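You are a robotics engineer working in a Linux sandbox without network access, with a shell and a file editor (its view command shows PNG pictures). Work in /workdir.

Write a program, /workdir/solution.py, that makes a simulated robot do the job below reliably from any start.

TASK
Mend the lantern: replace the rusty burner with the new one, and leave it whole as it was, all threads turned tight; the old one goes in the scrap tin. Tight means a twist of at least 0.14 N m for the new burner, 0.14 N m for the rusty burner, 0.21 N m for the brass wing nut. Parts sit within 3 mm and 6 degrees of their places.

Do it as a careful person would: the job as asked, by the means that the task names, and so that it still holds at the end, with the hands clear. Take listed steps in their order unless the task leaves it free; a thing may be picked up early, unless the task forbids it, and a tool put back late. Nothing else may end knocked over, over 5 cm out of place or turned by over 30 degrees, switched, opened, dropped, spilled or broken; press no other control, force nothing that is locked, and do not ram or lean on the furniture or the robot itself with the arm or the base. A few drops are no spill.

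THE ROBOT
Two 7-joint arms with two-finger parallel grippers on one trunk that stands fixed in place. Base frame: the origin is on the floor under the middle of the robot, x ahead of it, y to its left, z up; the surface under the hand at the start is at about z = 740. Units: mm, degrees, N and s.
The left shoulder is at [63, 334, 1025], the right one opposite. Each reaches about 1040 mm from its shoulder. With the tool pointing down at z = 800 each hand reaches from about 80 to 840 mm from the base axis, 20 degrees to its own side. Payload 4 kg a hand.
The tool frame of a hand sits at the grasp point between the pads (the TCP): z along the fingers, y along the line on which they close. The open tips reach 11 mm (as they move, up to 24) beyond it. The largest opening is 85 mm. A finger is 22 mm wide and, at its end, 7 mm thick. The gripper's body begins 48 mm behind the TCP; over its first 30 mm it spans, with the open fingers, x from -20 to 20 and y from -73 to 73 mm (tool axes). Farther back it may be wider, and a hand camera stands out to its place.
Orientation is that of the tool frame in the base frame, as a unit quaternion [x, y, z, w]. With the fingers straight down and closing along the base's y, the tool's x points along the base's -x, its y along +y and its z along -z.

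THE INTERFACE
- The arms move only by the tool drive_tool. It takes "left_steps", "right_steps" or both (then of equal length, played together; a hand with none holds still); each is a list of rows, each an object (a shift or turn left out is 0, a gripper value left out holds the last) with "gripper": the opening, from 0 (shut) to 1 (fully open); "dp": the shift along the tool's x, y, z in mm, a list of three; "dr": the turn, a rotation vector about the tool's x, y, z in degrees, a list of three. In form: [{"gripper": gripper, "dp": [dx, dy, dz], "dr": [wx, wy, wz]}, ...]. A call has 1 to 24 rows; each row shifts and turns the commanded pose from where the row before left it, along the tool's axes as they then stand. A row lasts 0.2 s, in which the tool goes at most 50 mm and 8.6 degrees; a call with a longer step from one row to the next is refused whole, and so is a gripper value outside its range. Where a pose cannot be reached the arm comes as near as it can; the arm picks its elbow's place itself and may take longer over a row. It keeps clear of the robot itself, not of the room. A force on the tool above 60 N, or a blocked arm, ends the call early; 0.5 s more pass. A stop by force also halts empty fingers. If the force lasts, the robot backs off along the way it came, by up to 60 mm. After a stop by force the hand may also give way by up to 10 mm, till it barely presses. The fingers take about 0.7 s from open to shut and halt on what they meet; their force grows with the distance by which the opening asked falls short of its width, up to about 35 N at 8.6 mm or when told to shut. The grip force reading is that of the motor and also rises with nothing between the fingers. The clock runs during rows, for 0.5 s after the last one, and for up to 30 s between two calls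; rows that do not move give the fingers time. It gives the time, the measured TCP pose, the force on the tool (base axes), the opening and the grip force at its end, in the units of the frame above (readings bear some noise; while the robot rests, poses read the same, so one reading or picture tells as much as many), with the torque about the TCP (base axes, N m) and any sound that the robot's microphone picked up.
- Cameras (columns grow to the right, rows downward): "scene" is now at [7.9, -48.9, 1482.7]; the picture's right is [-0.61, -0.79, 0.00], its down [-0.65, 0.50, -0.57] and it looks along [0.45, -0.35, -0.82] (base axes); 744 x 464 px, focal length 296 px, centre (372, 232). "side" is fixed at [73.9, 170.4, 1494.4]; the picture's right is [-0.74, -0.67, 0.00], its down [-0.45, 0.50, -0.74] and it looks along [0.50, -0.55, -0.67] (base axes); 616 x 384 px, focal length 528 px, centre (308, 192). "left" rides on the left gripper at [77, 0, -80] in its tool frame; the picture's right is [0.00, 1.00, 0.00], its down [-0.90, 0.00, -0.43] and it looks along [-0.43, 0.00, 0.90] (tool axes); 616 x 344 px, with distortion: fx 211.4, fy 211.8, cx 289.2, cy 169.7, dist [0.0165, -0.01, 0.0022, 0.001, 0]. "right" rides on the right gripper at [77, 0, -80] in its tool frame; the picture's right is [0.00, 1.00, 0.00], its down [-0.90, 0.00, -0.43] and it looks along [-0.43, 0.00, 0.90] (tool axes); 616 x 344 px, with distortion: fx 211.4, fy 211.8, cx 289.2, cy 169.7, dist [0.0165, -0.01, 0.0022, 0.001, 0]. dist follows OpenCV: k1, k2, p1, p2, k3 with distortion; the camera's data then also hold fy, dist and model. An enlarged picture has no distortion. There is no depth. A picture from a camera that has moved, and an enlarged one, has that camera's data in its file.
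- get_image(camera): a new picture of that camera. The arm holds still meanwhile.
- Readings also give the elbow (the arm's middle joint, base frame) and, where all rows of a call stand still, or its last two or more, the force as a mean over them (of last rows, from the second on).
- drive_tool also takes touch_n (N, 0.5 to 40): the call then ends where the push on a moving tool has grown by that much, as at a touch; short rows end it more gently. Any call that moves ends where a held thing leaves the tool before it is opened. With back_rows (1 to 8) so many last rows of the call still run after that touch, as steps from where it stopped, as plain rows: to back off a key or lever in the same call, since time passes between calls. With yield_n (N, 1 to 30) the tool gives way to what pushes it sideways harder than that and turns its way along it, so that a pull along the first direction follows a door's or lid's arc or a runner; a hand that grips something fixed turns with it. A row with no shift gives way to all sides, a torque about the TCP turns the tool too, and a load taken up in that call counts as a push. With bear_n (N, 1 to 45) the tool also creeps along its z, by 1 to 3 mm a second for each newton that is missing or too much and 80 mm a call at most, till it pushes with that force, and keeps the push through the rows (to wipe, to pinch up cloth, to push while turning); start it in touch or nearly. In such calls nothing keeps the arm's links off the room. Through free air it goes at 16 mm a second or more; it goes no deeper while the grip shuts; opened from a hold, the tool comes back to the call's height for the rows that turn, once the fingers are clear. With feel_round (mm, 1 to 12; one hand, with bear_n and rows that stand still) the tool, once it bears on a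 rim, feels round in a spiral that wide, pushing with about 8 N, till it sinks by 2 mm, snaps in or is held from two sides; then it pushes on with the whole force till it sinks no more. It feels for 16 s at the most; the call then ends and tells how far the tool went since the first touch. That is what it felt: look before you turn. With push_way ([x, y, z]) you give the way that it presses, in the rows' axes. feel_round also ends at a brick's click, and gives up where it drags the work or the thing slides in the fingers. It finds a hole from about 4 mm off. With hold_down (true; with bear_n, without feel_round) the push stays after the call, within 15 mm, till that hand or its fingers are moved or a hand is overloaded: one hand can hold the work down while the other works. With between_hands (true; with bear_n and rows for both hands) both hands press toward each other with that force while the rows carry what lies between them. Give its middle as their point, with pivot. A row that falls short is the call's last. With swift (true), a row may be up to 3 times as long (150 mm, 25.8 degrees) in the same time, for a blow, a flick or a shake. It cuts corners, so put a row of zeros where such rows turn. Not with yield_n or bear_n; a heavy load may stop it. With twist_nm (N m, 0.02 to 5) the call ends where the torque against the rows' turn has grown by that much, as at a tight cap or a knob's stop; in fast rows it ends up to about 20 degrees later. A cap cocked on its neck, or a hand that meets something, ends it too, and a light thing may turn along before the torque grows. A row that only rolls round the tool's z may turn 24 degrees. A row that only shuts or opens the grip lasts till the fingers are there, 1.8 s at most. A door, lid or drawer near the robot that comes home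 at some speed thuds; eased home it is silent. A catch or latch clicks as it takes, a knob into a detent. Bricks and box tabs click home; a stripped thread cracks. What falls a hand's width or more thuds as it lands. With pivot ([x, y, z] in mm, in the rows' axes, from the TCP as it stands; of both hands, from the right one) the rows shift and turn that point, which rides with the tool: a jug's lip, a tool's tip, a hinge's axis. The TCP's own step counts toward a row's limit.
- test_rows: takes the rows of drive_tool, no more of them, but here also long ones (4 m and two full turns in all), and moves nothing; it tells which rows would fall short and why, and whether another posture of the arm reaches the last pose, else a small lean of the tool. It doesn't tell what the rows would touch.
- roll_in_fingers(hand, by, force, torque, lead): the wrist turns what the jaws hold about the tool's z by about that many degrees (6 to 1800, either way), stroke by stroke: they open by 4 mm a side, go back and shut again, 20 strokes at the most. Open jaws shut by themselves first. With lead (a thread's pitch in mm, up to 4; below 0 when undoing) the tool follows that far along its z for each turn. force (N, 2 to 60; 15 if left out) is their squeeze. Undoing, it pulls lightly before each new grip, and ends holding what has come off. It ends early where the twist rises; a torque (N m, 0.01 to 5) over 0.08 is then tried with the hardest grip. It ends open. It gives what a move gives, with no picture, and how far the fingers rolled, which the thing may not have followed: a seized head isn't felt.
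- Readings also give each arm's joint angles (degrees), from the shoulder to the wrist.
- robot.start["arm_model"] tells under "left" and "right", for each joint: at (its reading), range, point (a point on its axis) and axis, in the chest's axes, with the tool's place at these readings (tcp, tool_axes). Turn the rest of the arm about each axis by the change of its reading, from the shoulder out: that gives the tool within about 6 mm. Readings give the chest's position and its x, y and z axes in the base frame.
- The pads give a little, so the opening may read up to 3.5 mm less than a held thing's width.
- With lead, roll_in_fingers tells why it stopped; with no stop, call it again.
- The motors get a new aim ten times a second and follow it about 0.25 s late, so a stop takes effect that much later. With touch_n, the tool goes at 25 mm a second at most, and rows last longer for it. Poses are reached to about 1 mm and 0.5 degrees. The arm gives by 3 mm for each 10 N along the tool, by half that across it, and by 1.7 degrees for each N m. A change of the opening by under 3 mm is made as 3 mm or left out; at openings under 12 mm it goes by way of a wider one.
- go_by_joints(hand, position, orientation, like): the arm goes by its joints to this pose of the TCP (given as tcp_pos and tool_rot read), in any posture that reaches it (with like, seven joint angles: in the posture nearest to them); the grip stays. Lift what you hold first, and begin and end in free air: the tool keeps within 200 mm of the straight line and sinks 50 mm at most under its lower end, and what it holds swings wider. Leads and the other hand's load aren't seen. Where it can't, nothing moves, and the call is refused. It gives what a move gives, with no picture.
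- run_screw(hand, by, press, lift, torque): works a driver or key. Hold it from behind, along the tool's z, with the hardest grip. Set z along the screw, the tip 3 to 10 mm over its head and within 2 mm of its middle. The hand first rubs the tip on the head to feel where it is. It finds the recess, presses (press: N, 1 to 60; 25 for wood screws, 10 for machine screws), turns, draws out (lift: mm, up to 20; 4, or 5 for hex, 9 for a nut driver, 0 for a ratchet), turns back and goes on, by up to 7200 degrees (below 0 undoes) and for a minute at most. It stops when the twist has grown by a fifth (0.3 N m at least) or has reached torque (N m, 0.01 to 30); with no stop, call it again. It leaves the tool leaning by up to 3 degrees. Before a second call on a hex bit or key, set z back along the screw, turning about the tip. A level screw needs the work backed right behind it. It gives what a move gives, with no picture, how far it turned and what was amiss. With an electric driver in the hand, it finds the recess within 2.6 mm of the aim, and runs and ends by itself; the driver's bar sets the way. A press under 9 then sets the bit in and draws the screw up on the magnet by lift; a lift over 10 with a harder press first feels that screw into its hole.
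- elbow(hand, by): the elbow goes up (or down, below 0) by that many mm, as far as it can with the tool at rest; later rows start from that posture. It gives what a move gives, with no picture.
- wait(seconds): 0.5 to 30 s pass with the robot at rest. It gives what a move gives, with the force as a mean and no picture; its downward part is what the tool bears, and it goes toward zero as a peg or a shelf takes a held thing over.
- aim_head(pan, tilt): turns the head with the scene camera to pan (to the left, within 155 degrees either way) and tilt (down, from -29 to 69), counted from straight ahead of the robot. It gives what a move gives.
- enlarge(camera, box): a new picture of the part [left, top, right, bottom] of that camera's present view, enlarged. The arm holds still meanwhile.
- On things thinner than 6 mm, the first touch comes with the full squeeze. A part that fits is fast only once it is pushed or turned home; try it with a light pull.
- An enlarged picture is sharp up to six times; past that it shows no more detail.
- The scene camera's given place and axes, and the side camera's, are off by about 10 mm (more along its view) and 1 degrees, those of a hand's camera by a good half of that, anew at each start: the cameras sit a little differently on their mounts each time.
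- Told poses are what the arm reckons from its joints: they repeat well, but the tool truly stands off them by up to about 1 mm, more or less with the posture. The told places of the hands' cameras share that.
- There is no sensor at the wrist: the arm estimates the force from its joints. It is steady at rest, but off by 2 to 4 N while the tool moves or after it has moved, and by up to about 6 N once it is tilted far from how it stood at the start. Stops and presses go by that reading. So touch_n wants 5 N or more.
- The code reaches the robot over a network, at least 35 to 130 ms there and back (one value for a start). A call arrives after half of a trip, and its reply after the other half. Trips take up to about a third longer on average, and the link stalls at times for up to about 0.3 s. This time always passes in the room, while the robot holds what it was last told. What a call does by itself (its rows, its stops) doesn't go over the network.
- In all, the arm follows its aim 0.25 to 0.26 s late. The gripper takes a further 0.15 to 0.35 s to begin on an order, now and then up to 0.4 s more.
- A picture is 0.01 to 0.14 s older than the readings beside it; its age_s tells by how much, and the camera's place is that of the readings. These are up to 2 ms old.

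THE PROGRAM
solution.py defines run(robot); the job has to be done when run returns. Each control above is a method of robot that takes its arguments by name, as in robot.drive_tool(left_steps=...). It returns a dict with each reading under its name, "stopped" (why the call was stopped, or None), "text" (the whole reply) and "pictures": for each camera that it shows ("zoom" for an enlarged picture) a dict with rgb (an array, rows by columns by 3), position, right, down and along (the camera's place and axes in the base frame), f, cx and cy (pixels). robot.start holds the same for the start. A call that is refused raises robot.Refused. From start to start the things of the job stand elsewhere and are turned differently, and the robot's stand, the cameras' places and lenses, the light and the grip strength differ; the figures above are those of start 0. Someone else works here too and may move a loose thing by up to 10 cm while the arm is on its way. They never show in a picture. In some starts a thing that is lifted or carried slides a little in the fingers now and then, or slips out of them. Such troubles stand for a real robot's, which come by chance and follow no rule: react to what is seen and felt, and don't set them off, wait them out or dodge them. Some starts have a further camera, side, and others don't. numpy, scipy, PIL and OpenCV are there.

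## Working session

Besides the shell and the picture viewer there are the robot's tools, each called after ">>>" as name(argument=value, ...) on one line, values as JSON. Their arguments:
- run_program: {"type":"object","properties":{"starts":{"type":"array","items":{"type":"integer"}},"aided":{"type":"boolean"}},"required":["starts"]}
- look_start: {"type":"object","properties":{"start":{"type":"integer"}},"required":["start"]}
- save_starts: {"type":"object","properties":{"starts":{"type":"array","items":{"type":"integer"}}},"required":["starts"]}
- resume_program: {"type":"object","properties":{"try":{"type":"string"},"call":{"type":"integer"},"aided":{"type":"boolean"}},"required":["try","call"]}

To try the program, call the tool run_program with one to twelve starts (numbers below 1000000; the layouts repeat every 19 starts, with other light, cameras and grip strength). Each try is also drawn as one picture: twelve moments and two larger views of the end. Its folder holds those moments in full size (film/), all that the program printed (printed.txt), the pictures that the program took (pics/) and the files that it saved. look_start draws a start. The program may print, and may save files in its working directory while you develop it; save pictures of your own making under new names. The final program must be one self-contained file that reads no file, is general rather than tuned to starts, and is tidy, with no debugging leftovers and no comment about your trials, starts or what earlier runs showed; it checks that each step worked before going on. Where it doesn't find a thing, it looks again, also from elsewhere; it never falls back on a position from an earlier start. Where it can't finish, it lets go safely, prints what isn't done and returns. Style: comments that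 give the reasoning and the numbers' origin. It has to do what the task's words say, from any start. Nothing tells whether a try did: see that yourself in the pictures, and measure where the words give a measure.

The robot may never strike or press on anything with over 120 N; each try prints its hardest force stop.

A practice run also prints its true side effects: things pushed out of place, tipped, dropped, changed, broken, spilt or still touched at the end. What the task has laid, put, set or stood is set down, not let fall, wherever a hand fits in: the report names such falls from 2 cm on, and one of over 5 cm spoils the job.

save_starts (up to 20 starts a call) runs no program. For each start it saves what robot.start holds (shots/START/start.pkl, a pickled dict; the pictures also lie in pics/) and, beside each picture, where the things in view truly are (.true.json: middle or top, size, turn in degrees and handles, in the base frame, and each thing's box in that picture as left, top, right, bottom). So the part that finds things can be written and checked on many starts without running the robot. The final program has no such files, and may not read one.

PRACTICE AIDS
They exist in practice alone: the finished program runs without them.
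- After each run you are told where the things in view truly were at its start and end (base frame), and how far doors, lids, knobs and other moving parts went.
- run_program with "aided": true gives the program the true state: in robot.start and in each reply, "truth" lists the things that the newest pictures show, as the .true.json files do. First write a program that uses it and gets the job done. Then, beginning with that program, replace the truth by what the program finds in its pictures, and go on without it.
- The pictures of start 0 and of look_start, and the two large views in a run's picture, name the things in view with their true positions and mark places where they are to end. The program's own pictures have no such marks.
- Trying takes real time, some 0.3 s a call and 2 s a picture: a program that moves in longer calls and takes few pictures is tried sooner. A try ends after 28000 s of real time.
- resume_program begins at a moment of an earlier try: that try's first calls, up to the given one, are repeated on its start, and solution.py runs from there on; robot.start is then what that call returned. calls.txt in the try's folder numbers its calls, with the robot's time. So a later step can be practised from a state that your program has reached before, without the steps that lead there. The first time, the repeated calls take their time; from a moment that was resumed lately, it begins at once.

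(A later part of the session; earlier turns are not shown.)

```bash
cd /workdir; cat src/d_job.py | head -520
```

```text
# ---------------------------------------------------------------- carrying things about

WORK_PLACE = np.array([540.0, -140.0])   # both arms reach it with the elbows well bent
WORK_HEADING = -15.0                     # the posts' line there: the wrist's strokes stay in its range
HOLD_BEARING = 100.0                     # the left hand comes from its own side, between the posts
LEFT_REST = pointing_down((430, 260, 1080), HOLD_BEARING)
LOOKOUTS = [(480, -170), (450, -430), (430, 10), (600, -250)]       # each shows most of the bench
MARGIN = 15.0                            # kept round things in travel; the arm's lag cuts corners by less


class Carrier(Scene):
    """The right hand's work on the bench: finding, picking up, travelling and setting down."""

    def __init__(self, robot):
        super().__init__(robot)
        self.eye = Eye(self)
        self.work = WORK_PLACE

    def route(self, corners, goal, spin, step, body, obstacles):
        """Poses along the corners to above the goal, lifted no more than the things on the way ask for."""
        start = self.right.aim
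        corners = np.array([start[:2, 3], *corners, goal[:2, 3]])
        run = np.concatenate([[0], np.cumsum(np.linalg.norm(np.diff(corners, axis=0), axis=1) + 1e-6)])
        count = max(math.ceil(run[-1] / step), len(line(start, goal, 1e9, spin)))
        lowest = min(start[2, 3], goal[2, 3])         # a load goes low, so that it can't fall far
        if not self.load and run[-1] > 30:            # an empty hand goes over any loose part, wherever it has been put
            lowest = max(start[2, 3], goal[2, 3], BENCH + 125)
        poses, needs = [], []
        for share in np.linspace(0, 1, count + 1):
            pose = blend(start, goal, share, spin)
            pose[:3, 3] = [*(np.interp(share * run[-1], run, corners[:, i]) for i in (0, 1)), lowest]
            level, above = gaps(apply(pose, body), obstacles)
            poses.append(pose)
            needs.append(lowest + np.max(MARGIN - above[level < MARGIN], initial=0))
        needs = np.array([max(needs[max(i - 1, 0):i + 2]) for i in range(len(needs))])
        needs[0], needs[-1] = max(needs[0], start[2, 3]), max(needs[-1], goal[2, 3])
        heights = np.minimum(np.maximum.accumulate(needs), np.maximum.accumulate(needs[::-1])[::-1])
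        for pose, height in zip(poses, heights):
            pose[2, 3] = height
        return run[-1] * (1 + (heights.mean() - lowest) / 60) + 3 * (heights.max() - lowest), poses

    def travel(self, goal, opening=None):
        """Takes the right hand to a pose in free air, round or over what stands in the way."""
        hand = self.right
        spin, step = hand.spin_to(goal), 25.0 if self.load else 40.0
        body, obstacles, ways = hand_points(max(opening or 0, hand.width)), self.obstacles(), [[]]
        if self.load:
            body = np.vstack([body, apply(self.in_hand, underside(self.load))])
        if self.load and apart(hand.aim, goal) > 40:
            corners = [self.work + r * toward(WORK_HEADING + a) for r in (130, 220) for a in range(0, 360, 30)]
            ways += [[corner] for corner in corners if self.eye.room(corner) > 70]
        poses = min((self.route(way, goal, spin, step, body, obstacles) for way in ways), key=lambda r: r[0])[1]
        steps, last = [], hand.aim
        for pose in poses + [goal]:
            if not np.allclose(pose, last, atol=1e-3):
                steps += line(last, pose, step + 5, turn=8.4)
                last = pose
        stopped = hand.play(steps or [None], opening)
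        if stopped and length(hand.read("wrist_force")) > 20:
            raise Trouble("the hand met something on its way")
        hand.arrive(goal)

    def strain(self, tool, opening, but=None):
        """How poor a low pose is for the right hand: infinite out of reach, large close to things."""
        if not (self.right.reaches(tool) and self.right.reaches(shifted(tool, dz=55))):
            return math.inf
        points = apply(tool, hand_points(opening))
        clear = np.min(np.maximum(*gaps(points, self.obstacles(but))), initial=99)
        unknown = np.mean([self.eye.room(point) < 10 for point in points[::3]] * (points[::3, 2] < BENCH + 250))
        return 20 * max(0, 18 - clear) + 300 * unknown + abs(wrap(heading_of(tool) - WORK_HEADING)) / 6

    def grip_on(self, name, pose, bearing, lean=0.0):
        """The tool's pose for a part standing at `pose`; a leaning hand turns about the pads' lower end."""
        part = PARTS[name]
        pad = tip_depth(part.width) - 4
        point = pose[:3, 3] + UP * (part.grip - pad + abs(lean) / 6)
        return pointing_down(point, bearing, lean) @ frame((0, 0, -pad))

    def above(self, name, tool):
        """The pose over a grip, with the tips 10 mm clear of the part's top."""
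        part = PARTS[name]
        return shifted(tool, dz=max(0, part.height - part.grip + tip_depth(part.opening) + 10))

    def choose_grip(self, name, goal=None):
        """Bearing and lean for taking a part off the bench. The hand leans out only to reach far things."""
        pose, part = self.at[name], PARTS[name]
        turns = (0, 180) if part.shape in ("nut", "hood") else range(0, 360, 15)

        def cost(choice):
            tool = self.grip_on(name, pose, *choice)
            then = 0 if goal is None else self.strain(goal @ between(pose, tool), part.opening, name)
            return self.strain(tool, part.opening + 8, name) + then + 6 * abs(choice[1])

        best = min(((heading_of(pose) + turn, lean) for turn in turns for lean in (0, 8, -8, 16, -16, 25, -25)),
                   key=cost)
        if cost(best) == math.inf:
            raise Trouble(f"the {part.label} is out of reach")
        return best

    # ------------------------------------------------------------ finding

    def look_round(self, place, height=1100.0, solids=()):
        """Four pictures from over a place, a quarter turn of the wrist apart."""
        hand = self.right
        out = np.subtract(place, hand.shoulder[:2])
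        place = hand.shoulder[:2] + out * min(1, 615 / length(out))
        first = 135 if hand.read("joint angles")[6] > 0 else -135
        views = []
        for i in range(4):
            if i:
                hand.roll(-first * 2 / 3)
            point = place + (-1) ** i * 25 * toward(azimuth(out) + 90)
            self.travel(pointing_down((*point, height), azimuth(out) + first * (1 - 2 * i / 3)), 85)
            views.append(self.eye.look(solids, 25))
        hand.lift_elbow()
        return views

    def search(self, name):
        """Finds a thing that isn't where it was believed to be: first from here, then from other places."""
        hand, heading = self.right, heading_of(self.at.get(name, np.eye(4)))
        self.forget(name)
        hand.move(shifted(hand.aim, dz=max(0, BENCH + 200 - hand.aim[2, 3])), 30)
        hand.open(85)
        for lookout in (None, *LOOKOUTS):
            views = [self.eye.look()] if lookout is None else self.look_round(lookout)
            for pose in self.eye.candidates(views, name):
                self.at[name] = pose
                with contextlib.suppress(Trouble):    # a patch that can't be reached is passed over
                    self.travel(shifted(self.above(name, self.grip_on(name, pose, *self.choose_grip(name))), dz=20))
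                    if self.eye.on_bench(name, rough=True):
                        self.at[name] = facing(self.at[name], heading)
                        return
                self.forget(name)
        raise Trouble(f"the {PARTS[name].label} is not to be found")

    def confirm(self, name):
        """Measures the thing under the hand. Tells whether it was there; if not, it has now been found elsewhere."""
        if self.eye.on_bench(name):
            return True
        self.search(name)
        return False

    # ------------------------------------------------------------ picking up and setting down

    def close_on(self, name, tool):
        """From above a part: down round it and shut. Tells whether the grip reads as it should."""
        hand, part = self.right, PARTS[name]
        hand.move(self.above(name, tool), 15)
        blocked = hand.move(tool, 5, touch_n=10)
        if not blocked and abs(hand.shut() - part.width) < 2.5:
            return True
        hand.open(part.opening)
        hand.move(self.above(name, tool), 10)
        return False

    def take(self, name, pose):
        """Notes that the part at `pose` is now in the fingers, with its y along their line."""
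        tool = self.right.pose
        if name != "lantern":
            pose = spun(pose, heading_of(tool) - heading_of(pose))
        self.forget(name)
        self.load, self.in_hand = name, between(tool, pose)
        self.right.holding = True

    def let_go(self, opening):
        self.load = None
        self.right.open(opening)

    def pick_up(self, name, goal=None):
        """Lifts a part off the bench. The last look is from just above it, since it may be moved meanwhile."""
        part = PARTS[name]
        for _ in range(6):
            bearing, lean = self.choose_grip(name, goal)
            before = self.at[name]
            self.travel(self.above(name, self.grip_on(name, before, bearing, lean)), part.opening + 8)
            if not self.confirm(name):
                continue
            pose = self.at[name]
            turned = wrap(heading_of(pose) - heading_of(before), 180) if part.shape in ("nut", "hood") else 0
            if abs(turned) < 15 and self.close_on(name, self.grip_on(name, pose, bearing + turned, lean)):
                self.take(name, pose)
                self.right.rise(10, 4)
                return pose
        raise Trouble(f"could not grip the {part.label}")

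    def spot_for(self, name):
        """The free place nearest to the part's wish, with room for the open hand all round."""
        need = 95 if name == "hood" else 65
        things = np.vstack([self.obstacles(), (*self.work, 90, 0)])
        spots = np.array([(x, y, 0) for x in range(300, 660, 10) for y in range(-720, 60, 10)], float)
        free = np.minimum(gaps(spots, things)[0].min(axis=1) - 12, [self.eye.room(spot) for spot in spots])
        reach = np.linalg.norm(spots[:, :2] - self.right.shoulder[:2], axis=1)
        cost = np.linalg.norm(spots[:, :2] - self.work - PARTS[name].spot, axis=1) + 20 * np.maximum(0, need - free)
        cost += 1000 * ((reach < 290) | (reach > 620) | (spots[:, 1] > self.work[1] + 50))
        return spots[np.argmin(cost), :2]

    def heading_for(self, goal, but=None):
        """The goal for the load, turned as suits the hand best."""
        opening = PARTS[self.load].opening + 8
        return min((spun(goal, turn) for turn in range(0, 360, 15)),
                   key=lambda pose: self.strain(pose @ np.linalg.inv(self.in_hand), opening, but))

    def set_down(self, goal):
        """Carries the load to `goal`, lowers it till it touches, lets go and sees that it stands there."""
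        hand, name = self.right, self.load
        self.travel(shifted(goal @ np.linalg.inv(self.in_hand), dz=10))
        if name != "lantern":
            self.eye.in_hand()
        tool = goal @ np.linalg.inv(self.in_hand)
        hand.move(shifted(tool, dz=6), 3)
        if not hand.move(shifted(tool, dz=-8), 2, touch_n=6) or hand.pose[2, 3] > tool[2, 3] + 5:
            hand.move(shifted(tool, dz=15), 5)
            raise Trouble(f"the {PARTS[name].label} does not come to rest")
        self.at[name] = upright(self.pose_of(name)[:2, 3], heading_of(self.pose_of(name)), goal[2, 3])
        self.let_go(PARTS[name].opening + 4)
        hand.move(self.above(name, hand.aim), 15)
        self.confirm(name)

    def park(self):
        self.set_down(self.heading_for(upright(self.spot_for(self.load), WORK_HEADING)))


# ---------------------------------------------------------------- the job

class Job(Carrier):
    def __init__(self, robot):
        super().__init__(robot)
        self.home = None                  # where the lantern stood
        self.held_at = None               # its pose when the left hand came down on it
        self.engaged = {name: PARTS[name].thread.run for name in (*NUTS, "rusty")}     # degrees screwed in

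    # ------------------------------------------------------------ getting ready

    def survey(self):
        """Finds the lantern, sets the camera right by it, and then finds the rest."""
        self.left.unfold(LEFT_REST)
        spot = pointing_down((*LOOKOUTS[0], 1100), 0)
        self.right.unfold(spun(spot, self.right.outward(spot) + math.copysign(135, self.right.read("joint angles")[6])))
        for lookout in LOOKOUTS:
            views = self.look_round(lookout)
            self.eye.map_bench(views)
            if any(self.calibrate_on(pose) for pose in self.eye.candidates(views, "lantern")):
                break
        else:
            raise Trouble("the lantern is not to be found")
        for name in ("tin", "new"):
            self.at[name] = next(self.eye.candidates(views, name), None)
            if self.at[name] is None:
                self.forget(name)
                self.search(name)
        self.eye.map_bench(views)
        self.choose_work_place()

    def calibrate_on(self, pose):
        self.at["lantern"] = facing(pose, WORK_HEADING)
        if self.eye.calibrate(self.look_round(pose[:2, 3], 1000, posed(self.shape_of("lantern"), pose))):
            return True
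        self.forget("lantern")
        return False

    def choose_work_place(self):
        """Free bench for the tank and, to its left, for the low camera of the hand that holds it."""
        tin = placed(outline("tin"), self.at["tin"])

        def cost(place):
            points = np.array([(*(place + r * toward(HOLD_BEARING)), 0) for r in (0, 100, 160, 220)])
            free = np.minimum(gaps(points, tin)[0].min(axis=1), [self.eye.room(point) for point in points])
            return length(place - WORK_PLACE) + 10 * np.maximum(0, (115, 50, 50, 50) - free).sum()

        self.work = min((WORK_PLACE + (x, y) for x in range(-80, 41, 10) for y in range(-120, 121, 10)), key=cost)

    def carry_lantern(self, goal):
        """Moves the whole lantern by its cap, 10 mm over the bench."""
        for _ in range(4):
            if apart(self.at["lantern"], goal) < 8 and abs(wrap(self.posts - heading_of(goal))) < 4:
                return
            try:
                stood = self.pick_up("lantern", goal)
                self.home = stood if self.home is None else self.home
                self.set_down(goal)
            except Trouble:
                self.recover("lantern")
        raise Trouble("the lantern does not get to its place")

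    # ------------------------------------------------------------ the left hand

    def hold_down(self):
        """The shut left fingers press on the tank's flat top, so that the threads can't turn the lantern.

        They lean in at 30 degrees with the camera underneath, which leaves the room between the posts to the
        right hand. They touch 48 mm from the middle: farther out the top is a steep bevel.
        """
        hand = self.left
        self.travel(self.above("lantern", self.grip_on("lantern", self.at["lantern"], self.posts - 30)), 70)
        for _ in range(3):
            before = self.at["lantern"]
            tip = np.append(before[:2, 3] + 48 * toward(HOLD_BEARING), BENCH + 38)
            press = pointing_down(tip, HOLD_BEARING, -60) @ frame((-11, 0, -24))
            outside = shifted(press, *(80 * toward(HOLD_BEARING)), 70)
            hand.move(shifted(outside, dz=110), opening=0)
            hand.lift_elbow()
            hand.move(outside, 25)
            hand.arrive(outside)
            if self.eye.on_bench("lantern") and apart(self.at["lantern"], before) < 4:
                break
            self.withdraw_left()
            self.confirm("lantern")
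        else:
            raise Trouble("the lantern does not stay where it is")
        press = shifted(press, *(self.at["lantern"] - before)[:2, 3])
        hand.move(shifted(press, dz=12), 20)
        touched = hand.move(shifted(press, dz=-8), 2, touch_n=6)
        if not touched or abs(hand.pose[2, 3] - press[2, 3]) > 6:
            hand.move(outside, 20)
            self.withdraw_left()
            raise Trouble("the left hand does not find the tank's top")
        self.hold, self.held_at = hand.pose, self.at["lantern"]
        how = dict(bear_n=32, hold_down=True, push_way=(-UP @ press[:3, :3]).round(3).tolist())
        idle = np.array(hand.read("wrist_force"))
        hand.play([None] * 5, **how)
        for _ in range(2):                # the arm gives unevenly and would shove the tank sideways: ease that off
            drag = (hand.read("wrist_force") - idle)[:2]
            if length(drag) > 4:
                hand.play([shifted(hand.aim, *(0.35 * drag)), None, None], **how)

    def withdraw_left(self):
        hand = self.left
        hand.move(shifted(hand.aim, *(60 * toward(HOLD_BEARING)), 80), 25)
        hand.move(LEFT_REST)
        hand.lift_elbow()

    def release_hold(self):
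        """The press has taken the commanded pose about 20 mm below the tool, so the lift is longer by that."""
        if self.hold is not None:
            self.right.move(shifted(self.right.aim, dz=max(0, BENCH + 240 - self.right.aim[2, 3])), 30)
            self.left.rise(35, 5)
            self.left.move(shifted(self.left.aim, *(40 * toward(HOLD_BEARING)), 25), 20)
            self.withdraw_left()
            self.hold = None

    def keep_hold(self):
        """Holds the lantern down, anew if the push has faded or a tight thread has dragged the tank."""
        if self.hold is not None and (self.left.read("wrist_force")[2] < 18 or apart(self.at["lantern"], self.held_at) > 6):
            self.release_hold()
        if self.hold is None:
            self.hold_down()

    # ------------------------------------------------------------ threads

    def stroke_back(self, name, angle):
        """Lets go, swings the wrist back and grips again."""
        hand, part = self.right, PARTS[name]
        lift = part.thread.lift if angle else 0
        high = shifted(hand.aim, dz=lift)
        swing = hand.rolls(high, angle)
        steps = [high, None, *swing, None, *line(swing[-1], shifted(swing[-1], dz=-lift), 10)] if lift else swing
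        hand.holding = False
        hand.play([part.opening, *steps, None, 0.0])
        if abs(hand.width - part.width) > 2.5:
            raise Trouble(f"lost the grip on the {part.label}")

    def bearing_on(self, name):
        """The hand's bearing, counted from the posts' line."""
        thread = PARTS[name].thread
        middle = (thread.low + thread.high) / 2
        return middle + wrap(heading_of(self.right.aim) - self.posts - middle)

    def turn(self, name, angle, pace, **options):
        """Turns the gripped part, following its thread's lead. Returns why it stopped."""
        hand, thread = self.right, PARTS[name].thread
        before, engaged = self.bearing_on(name), self.engaged[name]
        along = np.clip(engaged, 0, thread.run) - np.clip(engaged - angle, 0, thread.run)
        stopped = hand.roll(angle, thread.pitch * along / 360, pace, **options)
        self.engaged[name] -= self.bearing_on(name) - before
        return stopped

    def comes_free(self):
        """A light pull: a thread that still holds stops it within 3 mm."""
        hand = self.right
        start = hand.aim
        if hand.rise(8, 2, touch_n=8):
            hand.move(start, 3)
            return False
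        return True

    def unscrew(self, name):
        """Turns the gripped part off its thread. The first stroke, against the tight thread, is a slow one."""
        hand, part = self.right, PARTS[name]
        thread, pace = part.thread, 12
        while self.engaged[name] > 100 or not self.comes_free():
            if self.engaged[name] < -1400:
                raise Trouble(f"the {part.label} does not come off")
            if self.bearing_on(name) > thread.high - 20:
                self.stroke_back(name, thread.low - thread.high)
            self.turn(name, thread.high - self.bearing_on(name), pace)
            pace = 23
        self.take(name, upright(hand.pose[:2, 3], 0, hand.pose[2, 3] - part.grip))
        hand.rise(part.hover - 7, 5)

    def screw_home(self, name):
        """Turns the held part, which rests on its thread's mouth, till it is tight.

        A stroke ends where the twist has grown by 0.4 N m, about twice what is asked. Some of that is the arm's own
        friction, so a last 14 degrees follow; the twist that goes away as the fingers open is then the thread's.
        """
        hand, part = self.right, PARTS[name]
        thread, last_pull = part.thread, -math.inf
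        self.load, self.fitted[name], self.engaged[name] = None, frame(part.seat), 0.0
        hand.holding = False
        while self.engaged[name] < thread.run + 900:
            if self.bearing_on(name) < thread.low + 20:
                self.stroke_back(name, thread.high - thread.low)
            pace = 23 if self.engaged[name] < thread.run - 300 else 10
            if not self.turn(name, thread.low - self.bearing_on(name), pace, twist_nm=0.4):
                continue
            again = self.engaged[name] - last_pull < 25
            if self.bearing_on(name) < thread.low + 12 and not thread.lift:
                self.stroke_back(name, 60)
            self.turn(name, -14, 5)
            last_pull, twist = self.engaged[name], hand.read("wrist_torque")[2]
            hand.open(part.opening)
            if again or abs(twist - hand.read("wrist_torque")[2]) > 0.25:
                if self.engaged[name] < 0.87 * thread.run:
                    raise Trouble(f"the {part.label} binds before it is home")
                return
            self.stroke_back(name, 0)
        self.engaged[name] = 0.0
        raise Trouble(f"the {part.label} does not get tight")

    # ------------------------------------------------------------ parts on the lantern

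    def clear_of(self, name):
        """Lifts the open fingers off a part on the lantern; between the posts they first turn well clear of those."""
        hand = self.right
        if PARTS[name].thread is BURNER and hand.aim[2, 3] < self.seat_of(name)[2, 3] + 60:
            hand.roll(-35 - self.bearing_on(name))
        hand.move(self.above(name, hand.aim), 12)

    def measure_fitted(self, name):
        """From above a part on the lantern: measures both. Tells whether the part is there."""
        if not self.eye.on_bench("lantern") and not self.eye.on_bench("lantern", rough=True):
            self.release_hold()
            self.search("lantern")
            raise Trouble("the lantern has been moved")
        return self.eye.on_lantern(name)

    def go_over(self, name):
        """Goes above a part's seat. From straight along the posts, the near one would hide the parts between them."""
        bearing = self.posts - 32 * PARTS[name].round
        self.travel(self.above(name, self.grip_on(name, self.seat_of(name), bearing)), PARTS[name].opening)
        return bearing

    def take_off(self, name):
        hand, part = self.right, PARTS[name]
        if part.thread:
            self.keep_hold()
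        hand.lift_elbow()
        bearing = self.go_over(name)
        if not self.measure_fitted(name):
            raise Trouble(f"the {part.label} is not on its seat")
        pose = self.pose_of(name)
        if part.thread:
            pose[2, 3] = self.seat_of(name)[2, 3] + part.thread.pitch * max(0, part.thread.run - max(self.engaged[name], 0)) / 360
        if not part.round:
            bearing = heading_of(facing(pose, self.posts + 60 * (name in NUTS)))
        tool = self.grip_on(name, pose, bearing)
        hand.roll(hand.spin_to(tool))
        if not self.close_on(name, tool):
            raise Trouble(f"no grip on the {part.label}")
        if part.thread:
            self.unscrew(name)
        else:
            self.take(name, pose)
            if name == "globe":
                self.shed_cup()
            hand.move(shifted(tool, dz=part.hover + 6), 4)

    def shed_cup(self):
        """The cup tends to cling to the globe; wagging it against the burner, which it rings, strips it off."""
        base = self.right.aim
        for _ in range(4):
            self.right.play([shifted(base, dz=z) @ frame((0, y, 0)) for y, z in
                             ((0, 3), (6, 3), (6, 5), (-6, 5), (-6, 7), (6, 7), (6, 9), (0, 9))])
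            if not self.eye.cup_rises(7):
                return
        self.right.move(base, 3)
        raise Trouble("the cup clings to the globe")

    def tool_for(self, seat):
        """The tool's pose that has the load on this seat. A thread starts at the high end of the wrist's stroke."""
        part = PARTS[self.load]
        bearing = self.posts + (part.thread.high if part.thread else -32 * part.round)
        if not part.round and not part.thread:
            return facing(seat, bearing) @ np.linalg.inv(self.in_hand)
        return spun(seat, bearing - heading_of(seat @ np.linalg.inv(self.in_hand))) @ np.linalg.inv(self.in_hand)

    def put_on(self):
        """Lowers the load onto its seat, or onto its thread's mouth. The height at the touch tells whether it went in."""
        hand, name = self.right, self.load
        part = PARTS[name]
        mouth = part.thread.pitch * part.thread.run / 360 if part.thread else 0
        self.travel(shifted(self.tool_for(self.seat_of(name)), dz=part.hover + 10))
        for attempt in range(3):
            if not self.eye.in_hand() or tilt_of(self.pose_of(name)) > (3 if part.thread else 10):
                raise Trouble(f"the {part.label} has shifted in the fingers")
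            tool = self.tool_for(self.eye.seat(name))
            hand.move(shifted(tool, dz=part.hover), 3)
            hand.trim()
            hand.play(line(shifted(tool, dz=part.hover), shifted(tool, dz=mouth - 5), 2), touch_n=6)
            if hand.pose[2, 3] - tool[2, 3] - mouth > 2.3 and (attempt or name in NUTS):
                hand.play([None] * 3, bear_n=8, feel_round=3)
            if abs(hand.pose[2, 3] - tool[2, 3] - mouth) < 2.3:
                return
            hand.move(shifted(hand.aim, dz=tool[2, 3] + part.hover + 10 - hand.aim[2, 3]), 4)
        raise Trouble(f"the {part.label} does not go on")

    def refit(self):
        name = self.load
```

```bash
cd /workdir; sed -n 520,640p src/d_job.py; cat src/c_1shapes.py src/c_2fit.py
```

```text
        name = self.load
        part = PARTS[name]
        self.put_on()
        if part.thread:
            self.screw_home(name)
        else:
            self.fitted[name] = frame(part.seat)
            self.let_go(part.opening)
        self.clear_of(name)
        if name in NUTS:
            self.right.lift_elbow()
        if not self.measure_fitted(name) or length(self.fitted[name][:3, 3] - part.seat) > 2.5:
            raise Trouble(f"the {part.label} does not sit in its place")

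    def scrap(self):
        """Sets the load down in the middle of the tin, after a look at the tin from just over its rim."""
        for _ in range(3):
            goal = self.heading_for(shifted(self.at["tin"], dz=TIN_FLOOR), but="tin")
            self.travel(shifted(goal @ np.linalg.inv(self.in_hand), dz=50))
            if self.eye.on_bench("tin"):
                goal[:2, 3] = self.at["tin"][:2, 3]
                self.set_down(goal)
                return
            self.at["tin"] = next(self.eye.candidates([self.eye.look()], "tin"), self.at["tin"])
        self.park()
        self.search("tin")
        raise Trouble("the scrap tin was not in its place")

    # ------------------------------------------------------------ the whole job

    def recover(self, name):
        """After a mishap: frees the hand and finds out where the part is."""
        hand, part = self.right, PARTS[name]
        if self.load and hand.holding:
            with contextlib.suppress(Dropped):
                if name == "lantern":
                    self.set_down(upright(self.pose_of(name)[:2, 3], heading_of(self.pose_of(name))))
                else:
                    self.park()
                return
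        over_seat = name != "lantern" and apart(hand.pose, self.seat_of(name)) < 70
        if name == "lantern" and self.load:
            self.at[name] = upright(self.pose_of(name)[:2, 3], heading_of(self.pose_of(name)))
        if self.load and part.thread:
            self.engaged[name] = 0.0
        self.let_go(part.opening)
        self.clear_of(name)
        if over_seat and name not in self.at:
            self.go_over(name)
            if self.measure_fitted(name):
                return
        self.search(name)

    def move_part(self, name, deliver):
        """Takes a part from where it is and delivers it. After a mishap it starts over from where the part then is."""
        for attempt in range(4):
            try:
                if deliver == self.refit and PARTS[name].thread:
                    self.keep_hold()
                if name in self.fitted:
                    self.take_off(name)
                else:
                    self.pick_up(name)
                deliver()
                return
            except Trouble:
                if attempt == 3:
                    raise
                self.recover(name)

    def put_back(self):
        self.release_hold()
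        self.carry_lantern(self.home)

    def steps(self):
        """The new burner is parked first: that clears the place of work and brings it within easy reach."""
        def each(names, wording, deliver):
            return [(wording.format(PARTS[name].label), functools.partial(self.move_part, name, deliver)) for name in names]

        return [("find the things", self.survey),
                *each(["new"], "put the {} ready", self.park),
                ("draw the lantern near", lambda: self.carry_lantern(upright(self.work, WORK_HEADING))),
                *each([*NUTS, "hood", "globe", "cup"], "take the {} off", self.park),
                *each(["rusty"], "put the {} in the scrap tin", self.scrap),
                *each(["new", "cup", "globe", "hood", *NUTS], "fit the {}", self.refit),
                ("put the lantern back", self.put_back)]

    def stand_clear(self):
        """Sets down whatever is held and lifts both hands away, as far as that can be done."""
        hand = self.right
        with contextlib.suppress(Trouble, hand.link.robot.Refused):
            if hand.holding:
                self.recover(self.load)
        with contextlib.suppress(Trouble, hand.link.robot.Refused):
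            if not hand.holding:
                hand.open(min(85, hand.width + 10))
                hand.move(shifted(hand.aim, dz=max(0, BENCH + 270 - hand.aim[2, 3])), 25)
            self.release_hold()


def run(robot):
    job = Job(robot)
    steps = job.steps()
    for index, (_, step) in enumerate(steps):
        try:
            step()
        except (Trouble, robot.Refused) as trouble:
            print(f"Stopped: {trouble}. Not done: {'; '.join(wording for wording, _ in steps[index:])}.")
            break
    else:
        print("The lantern is whole again with the new burner in it, and the rusty one is in the scrap tin.")
    job.stand_clear()


# ---------------------------------------------------------------- shapes, as the camera sees them

class Solid:
    """A closed surface from a grid of points that wraps round both ways, kept as faces and as edges."""

    def __init__(self, grid, colour):
        self.grid, self.colour = grid, colour
        below, beside = np.roll(grid, -1, 0), np.roll(grid, -1, 1)
        across = np.roll(below, -1, 1)
        normals = np.cross(across - grid, below - beside)
        normals *= np.sign(np.sum(normals * grid)) / (np.linalg.norm(normals, axis=2, keepdims=True) + 1e-12)
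        self.faces = np.stack([grid, beside, across, grid, across, below], 2).reshape(-1, 3, 3)
        self.normals = np.repeat(normals.reshape(-1, 3), 2, 0)
        self.edges = np.stack([grid, beside, grid, below], 2).reshape(-1, 2, 3)
        self.sides = np.stack([normals, np.roll(normals, 1, 0), normals, np.roll(normals, 1, 1)], 2).reshape(-1, 2, 3)
        self.sharp = np.sum(self.sides[:, 0] * self.sides[:, 1], axis=1) < math.cos(math.radians(40))

    def moved(self, pose):
        solid = copy.copy(self)
        solid.grid, solid.faces, solid.edges = (apply(pose, points) for points in (self.grid, self.faces, self.edges))
        solid.normals, solid.sides = (vectors @ pose[:3, :3].T for vectors in (self.normals, self.sides))
        return solid


def lathe(colour, *profile, sides=32):
    """A turned part from a closed outline of (radius, height) pairs."""
    rings = [[(*(max(r, 0.01) * toward(360 * i / sides)), z) for i in range(sides)] for r, z in profile]
    return Solid(np.array(rings), colour)


def slab(colour, corners, thickness):
    """A plate with these corners, lying on its z = 0."""
    corners = np.array(corners, float)
    middle = corners.mean(axis=0) + 0.001 * (corners - corners.mean(axis=0))
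    rings = zip((middle, corners, corners, middle), (0, 0, thickness, thickness))
    return Solid(np.array([np.column_stack([ring, np.full(len(ring), z)]) for ring, z in rings]), colour)


def oblong(half_x, half_y):
    return [(half_x, half_y), (-half_x, half_y), (-half_x, -half_y), (half_x, -half_y)]


def posed(solids, pose):
    return [solid.moved(pose) for solid in solids]


def both_ends(*solids):
    return [solid.moved(frame(turn=(0, 0, turn))) for solid in solids for turn in (0, 180)]


def burner(metal, wick):
    return [lathe(metal, (0, 0), (17.1, 0), (17.1, 14.1), (10.9, 15.4), (10.9, 25.4), (5, 33.7), (0, 33.7)),
            lathe(wick, (0, 33), (3.5, 33), (3.5, 37), (0, 37), sides=16)]


# The outlines were measured in close pictures of the parts, to about 0.2 mm.
AT_POST = frame((60, 0, 0))
POST = lathe("blue", (0, 28), (5.9, 28), (5.9, 140), (7.5, 140), (7.5, 143.7), (0, 143.7), sides=24)
STUD = lathe("steel", (0, 143), (2.55, 143), (2.55, 157), (1.55, 159), (0, 159), sides=16)
HOLE = lathe("hole", (0, 9.5), (2.95, 9.5), (2.95, 9.7), (0, 9.7), sides=16)
RING = lathe("steel", *((11.7, 0) + 2.05 * toward(a) for a in range(0, 360, 36)), sides=24)
WING = slab("brass", [(7, 2), (14.1, 9), (15.1, 14.3), (13.2, 19.3), (8.6, 18.7), (5.5, 9)], 3.1)
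SHAPES = {
    "lantern": [lathe("blue", (0, 0), (72, 0), (72, 5.2), (68.5, 5.2), (68.5, 24.4), (50, 37), (20, 41), (0, 41), sides=64),
                lathe("steel", (0, 41), (9, 41), (9, 52), (0, 52)),
                *both_ends(POST.moved(AT_POST), STUD.moved(AT_POST))],
    "hood": [lathe("blue", (0, 0), (24.5, 0), (24.5, 8), (31.1, 8), (31.1, 9.7), (15.6, 24.9), (15.6, 39.6), (19.1, 39.6), (0, 46)),
             slab("blue", oblong(72.2, 12.05), 1.6).moved(frame((0, 0, 8))),
             *both_ends(HOLE.moved(AT_POST)), RING.moved(frame((0, 0, 59.2), (90, 0, 0)))],
    "globe": [lathe("glass", (19.1, 0), (21.1, 0), (25.9, 16), (28.3, 36), (26.3, 56), (20.5, 81.9), (18.2, 81.9),
                    (24.3, 56), (26.3, 36), (23.9, 16))],
    "cup": [lathe("steel", (12, 0), (24.1, 0), (27.3, 10), (26.7, 12.3), (24.6, 12.3), (24.7, 1.3), (12, 1.3))],
    "burner": burner("brass", "steel"),
    "rusty": burner("rust", "dark"),
    "nut": [lathe("brass", (2.7, 0), (7.05, 0), (7.05, 8.7), (2.7, 8.7)),
            *both_ends(WING.moved(frame((0, 1.55, 0), (90, 0, 0))))],
    "tin": [Solid(np.array([[(x, y, z) for x, y in oblong(65 - inset, 50 - inset)]
                            for inset, z in ((0, 0), (0, 35), (3, 35), (3, 4))], float), "red"),
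            slab("red", oblong(62, 47), 4)],
}


def fingers(opening):
    """The gripper's own fingers and palm in the tool's axes, a little oversize: they hide things from its camera."""
    half, tip = opening / 2 - 0.5, tip_depth(opening)
    sections = [(0.01, half, half + 0.02, tip), (11.8, half, half + 9, tip), (11.8, half, half + 15, tip - 8),
                (11.8, half, half + 16, tip - 24), (15, half, half + 26, tip - 38), (20, 0.6 * half, half + 36, tip - 52),
                (20, 0.3 * half, 0.6 * half + 48, tip - 75), (0.01, 40, 40.02, tip - 75)]
    finger = Solid(np.array([[(x, inner, z), (x, outer, z), (-x, outer, z), (-x, inner, z)]
                             for x, inner, outer, z in sections]), "dark")
    return [*both_ends(finger), slab("dark", oblong(21, 40), 30).moved(frame((0, 0, -78)))]


# ---------------------------------------------------------------- finding shapes in pictures

# Colours as (log red/green, log blue/green), counted from the bench's wood, which takes out the camera's cast.
TINTS = {"wood": (0, 0), "blue": (-0.45, 0.45), "steel": (-0.19, 0.21), "glass": (-0.17, 0.06),
         "brass": (0.05, -0.45), "rust": (0.2, 0), "red": (0.45, 0.04)}


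class View:
    """One picture of a hand's camera, with that hand's pose and opening."""

    def __init__(self, picture, tool, opening):
        self.tool, self.opening = tool, opening
        self.pose = None                  # the camera's: x to the right, y down, z ahead
        self.screens = []                 # solids that hide things
        self.f, self.centre = picture["f"], np.array([picture["cx"], picture["cy"]]) - 0.5
        rgb = cv2.GaussianBlur(picture["rgb"].astype(np.float32), (0, 0), 1.0)
        self.size = np.array(rgb.shape[1::-1])
        self.tint = np.log((rgb[..., ::2] + 6) / (rgb[..., 1:2] + 6))
        round_about = cv2.GaussianBlur(rgb, (0, 0), 4) + 12
        light = np.linalg.norm(round_about, axis=2, keepdims=True)
        hue = round_about / light
        self.slopes = []
        for axis in (1, 0):               # shadows and wood grain change only the brightness, so that counts less
            slope = np.gradient(rgb, axis=axis)
            self.slopes.append((slope - 0.7 * hue * np.sum(slope * hue, axis=2, keepdims=True)) / light)

    def local(self, points):
        return (points - self.pose[:3, 3]) @ self.pose[:3, :3]

    def project(self, points):
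        local = self.local(points)
        return self.centre + self.f * local[..., :2] / np.maximum(local[..., 2:], 1)

    def shows(self, pixels):
        return np.all((pixels >= 4) & (pixels < self.size - 4), axis=-1)

    def coloured(self, colours, wood):
        """The pixels that are nearest to one of these colours."""
        nearest = np.argmin([np.sum((self.tint - wood - tint) ** 2, axis=2) for tint in TINTS.values()], axis=0)
        return np.isin(nearest, [list(TINTS).index(colour) for colour in colours])

    def unscreened(self, margin):
        """The pixels that lie at least `margin` pixels clear of the screens, each taken as convex."""
        mask = np.zeros(self.size[::-1], np.uint8)
        for solid in self.screens:
            points = solid.grid.reshape(-1, 3)
            points = points[self.local(points)[:, 2] > 10]
            if len(points):
                cv2.fillConvexPoly(mask, cv2.convexHull(np.int32(self.project(points).round())), 1)
        return cv2.dilate(mask, np.ones((2 * margin + 1,) * 2)) == 0

    def hidden(self, points, solids):
        """Which points lie behind a face: as a mix of its corners they have no share below 0, and over 1 in all."""
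        eye = self.pose[:3, 3]
        rays = (points - eye).astype(np.float32)
        rays *= 1 - 0.6 / np.linalg.norm(rays, axis=1, keepdims=True)       # a face does not hide its own edge
        result = np.zeros(len(points), bool)
        for solid in solids:
            if solid.colour not in ("glass", "hole"):
                corners = solid.faces - eye
                corners = corners[(np.sum(corners[:, 0] * solid.normals, axis=1) < 0) & (abs(np.linalg.det(corners)) > 0.1)]
                shares = rays @ np.linalg.inv(corners).astype(np.float32).transpose(2, 1, 0)
                result |= np.any((shares.min(axis=0) >= 0) & (shares.sum(axis=0) > 1), axis=1)
        return result

    def contour(self, solids, spacing=4.0):
        """Points in sight on the solids' outlines and creases, each with the picture's direction across it."""
        ends = []
        for solid in solids:
            facing = np.einsum("ijk,ik->ij", solid.sides, self.pose[:3, 3] - solid.edges[:, 0]) > 0
            ends.append(solid.edges[(facing[:, 0] != facing[:, 1]) | (solid.sharp & facing[:, 0])])
        ends = np.vstack(ends)
        ends = ends[np.all(self.local(ends)[..., 2] > 15, axis=1) & (np.linalg.norm(ends[:, 1] - ends[:, 0], axis=1) > 0.2)]
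        runs = np.diff(self.project(ends), axis=1)[:, 0]
        lengths = np.linalg.norm(runs, axis=1) + 1e-9
        marks, total = np.arange(spacing / 2, lengths.sum(), spacing), np.cumsum(lengths)
        which = np.searchsorted(total, marks)
        share = ((total[which] - marks) / lengths[which])[:, None]
        points = ends[which, 0] * share + ends[which, 1] * (1 - share)
        across = runs[which][:, ::-1] * (1, -1) / lengths[which, None]
        keep = self.shows(self.project(points))
        keep[keep] = ~self.hidden(points[keep], [*solids, *self.screens])
        return points[keep], across[keep]

    def strength(self, pixels, across):
        """How much of an edge, from 0 to 1, runs through each pixel; 0.02 a pixel is about the faintest real one."""
        x, y = (pixels[..., i].astype(np.float32) for i in (0, 1))
        across = across.astype(np.float32)
        slope = sum(cv2.remap(self.slopes[i], x, y, cv2.INTER_LINEAR) * across[..., i, None] for i in (0, 1))
        slope = np.linalg.norm(slope, axis=-1)
        return slope / (slope + 0.02)

    def misses(self, points, across, reach):
        """How far across each contour point the best edge near it lies, in pixels, and its strength."""
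        steps = np.arange(-reach - 1, reach + 1.1, 0.5)
        found = self.strength(self.project(points)[:, None] + steps[:, None] * across[:, None], across[:, None])
        before, here, after = found[:, :-2], found[:, 1:-1], found[:, 2:]
        worth = here * (here > before) * (here >= after) * np.exp(-0.5 * (steps[1:-1] / reach) ** 2)
        best = np.arange(len(points)), worth.argmax(axis=1)
        bend = np.minimum(before[best] + after[best] - 2 * here[best], -1e-6)
        offset = np.clip((before[best] - after[best]) / (4 * bend), -0.25, 0.25)
        return steps[1:-1][best[1]] + offset, here[best] * (worth[best] > 0)

    def rates(self, points, across, axes):
        """Pixels across the contour for each mm along, and each degree about, the three axes of a pose."""
        local = self.local(points)
        depth = local[:, 2:]
        pull = np.hstack([across, -np.sum(across * local[:, :2], axis=1, keepdims=True) / depth]) * self.f / depth
        pull = pull @ self.pose[:3, :3].T
        return np.hstack([pull @ axes[:3, :3], np.radians(np.cross(points - axes[:3, 3], pull) @ axes[:3, :3])])


def agreement(misses, strengths):
    """From 0 to 1: how much of a contour lies on edges. Bare wood gives about 0.1."""
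    return float(np.sum(strengths * np.exp(-0.5 * (misses / 1.2) ** 2)) / (len(misses) + 10))


def solve_step(rates, misses, strengths, reach, spread, so_far):
    """The step that best takes up the misses; strays count little, and `spread` holds the total near 0."""
    prior = 4 / np.maximum(spread, 1e-4) ** 2         # neighbours err together, as if each were good to 2 pixels
    step, weights = np.zeros(len(spread)), strengths ** 2
    for _ in range(5):
        step = np.linalg.solve((rates.T * weights) @ rates + np.diag(prior), (rates.T * weights) @ misses - prior * so_far)
        weights = strengths ** 2 / (1 + ((misses - rates @ step) / (0.3 * reach + 0.2)) ** 2) ** 2
    return step


def rough_step(view, solids, pose, spread):
    """Tries a grid of shifts and turns, 3 pixels apart, in the three freest ways. Returns the best and its worth."""
    points, across = view.contour(posed(solids, pose))
    if len(points) < 12:
        return np.zeros(6), 0.0
    points, across = (values[::1 + len(values) // 220] for values in (points, across))
    counts = np.minimum(2.5 * spread * np.percentile(abs(view.rates(points, across, pose)), 92, axis=0) // 3, 12)
    counts[np.argsort(counts)[:3]] = 0
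    ways = [np.linspace(-2.5, 2.5, int(2 * count + 1)) * (count > 0) for count in counts]
    grid = np.stack(np.meshgrid(*ways), axis=-1).reshape(-1, 6)
    steps = grid * spread
    turns = Rotation.from_rotvec(steps[:, 3:], degrees=True).as_matrix()
    moved = apply(np.linalg.inv(pose), points) @ turns.transpose(0, 2, 1) + steps[:, None, :3]
    worth = view.strength(view.project(apply(pose, moved)), across[None]).mean(axis=1) - 0.003 * np.sum(grid ** 2, axis=1)
    return steps[worth.argmax()], worth.max()


def align(view, solids, guesses, spread):
    """Fits a pose near one of the guesses, and rates it from 0 to 1.

    `spread` tells how far off a guess may be, along and about its own axes (0: not at all).
    """
    spread = np.array(spread, float)
    (total, _), guess = max(((rough_step(view, solids, guess, spread), guess) for guess in guesses), key=lambda r: r[0][1])
    for reach in (5, 4, 3, 2, 2):
        pose = guess @ frame(total[:3], total[3:])
        points, across = view.contour(posed(solids, pose))
        if len(points) < 12:
            return guess, 0.0
        misses, strengths = view.misses(points, across, reach)
        total = total + solve_step(view.rates(points, across, pose), misses, strengths, reach, spread, total)
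    return guess @ frame(total[:3], total[3:]), agreement(misses, strengths)
```

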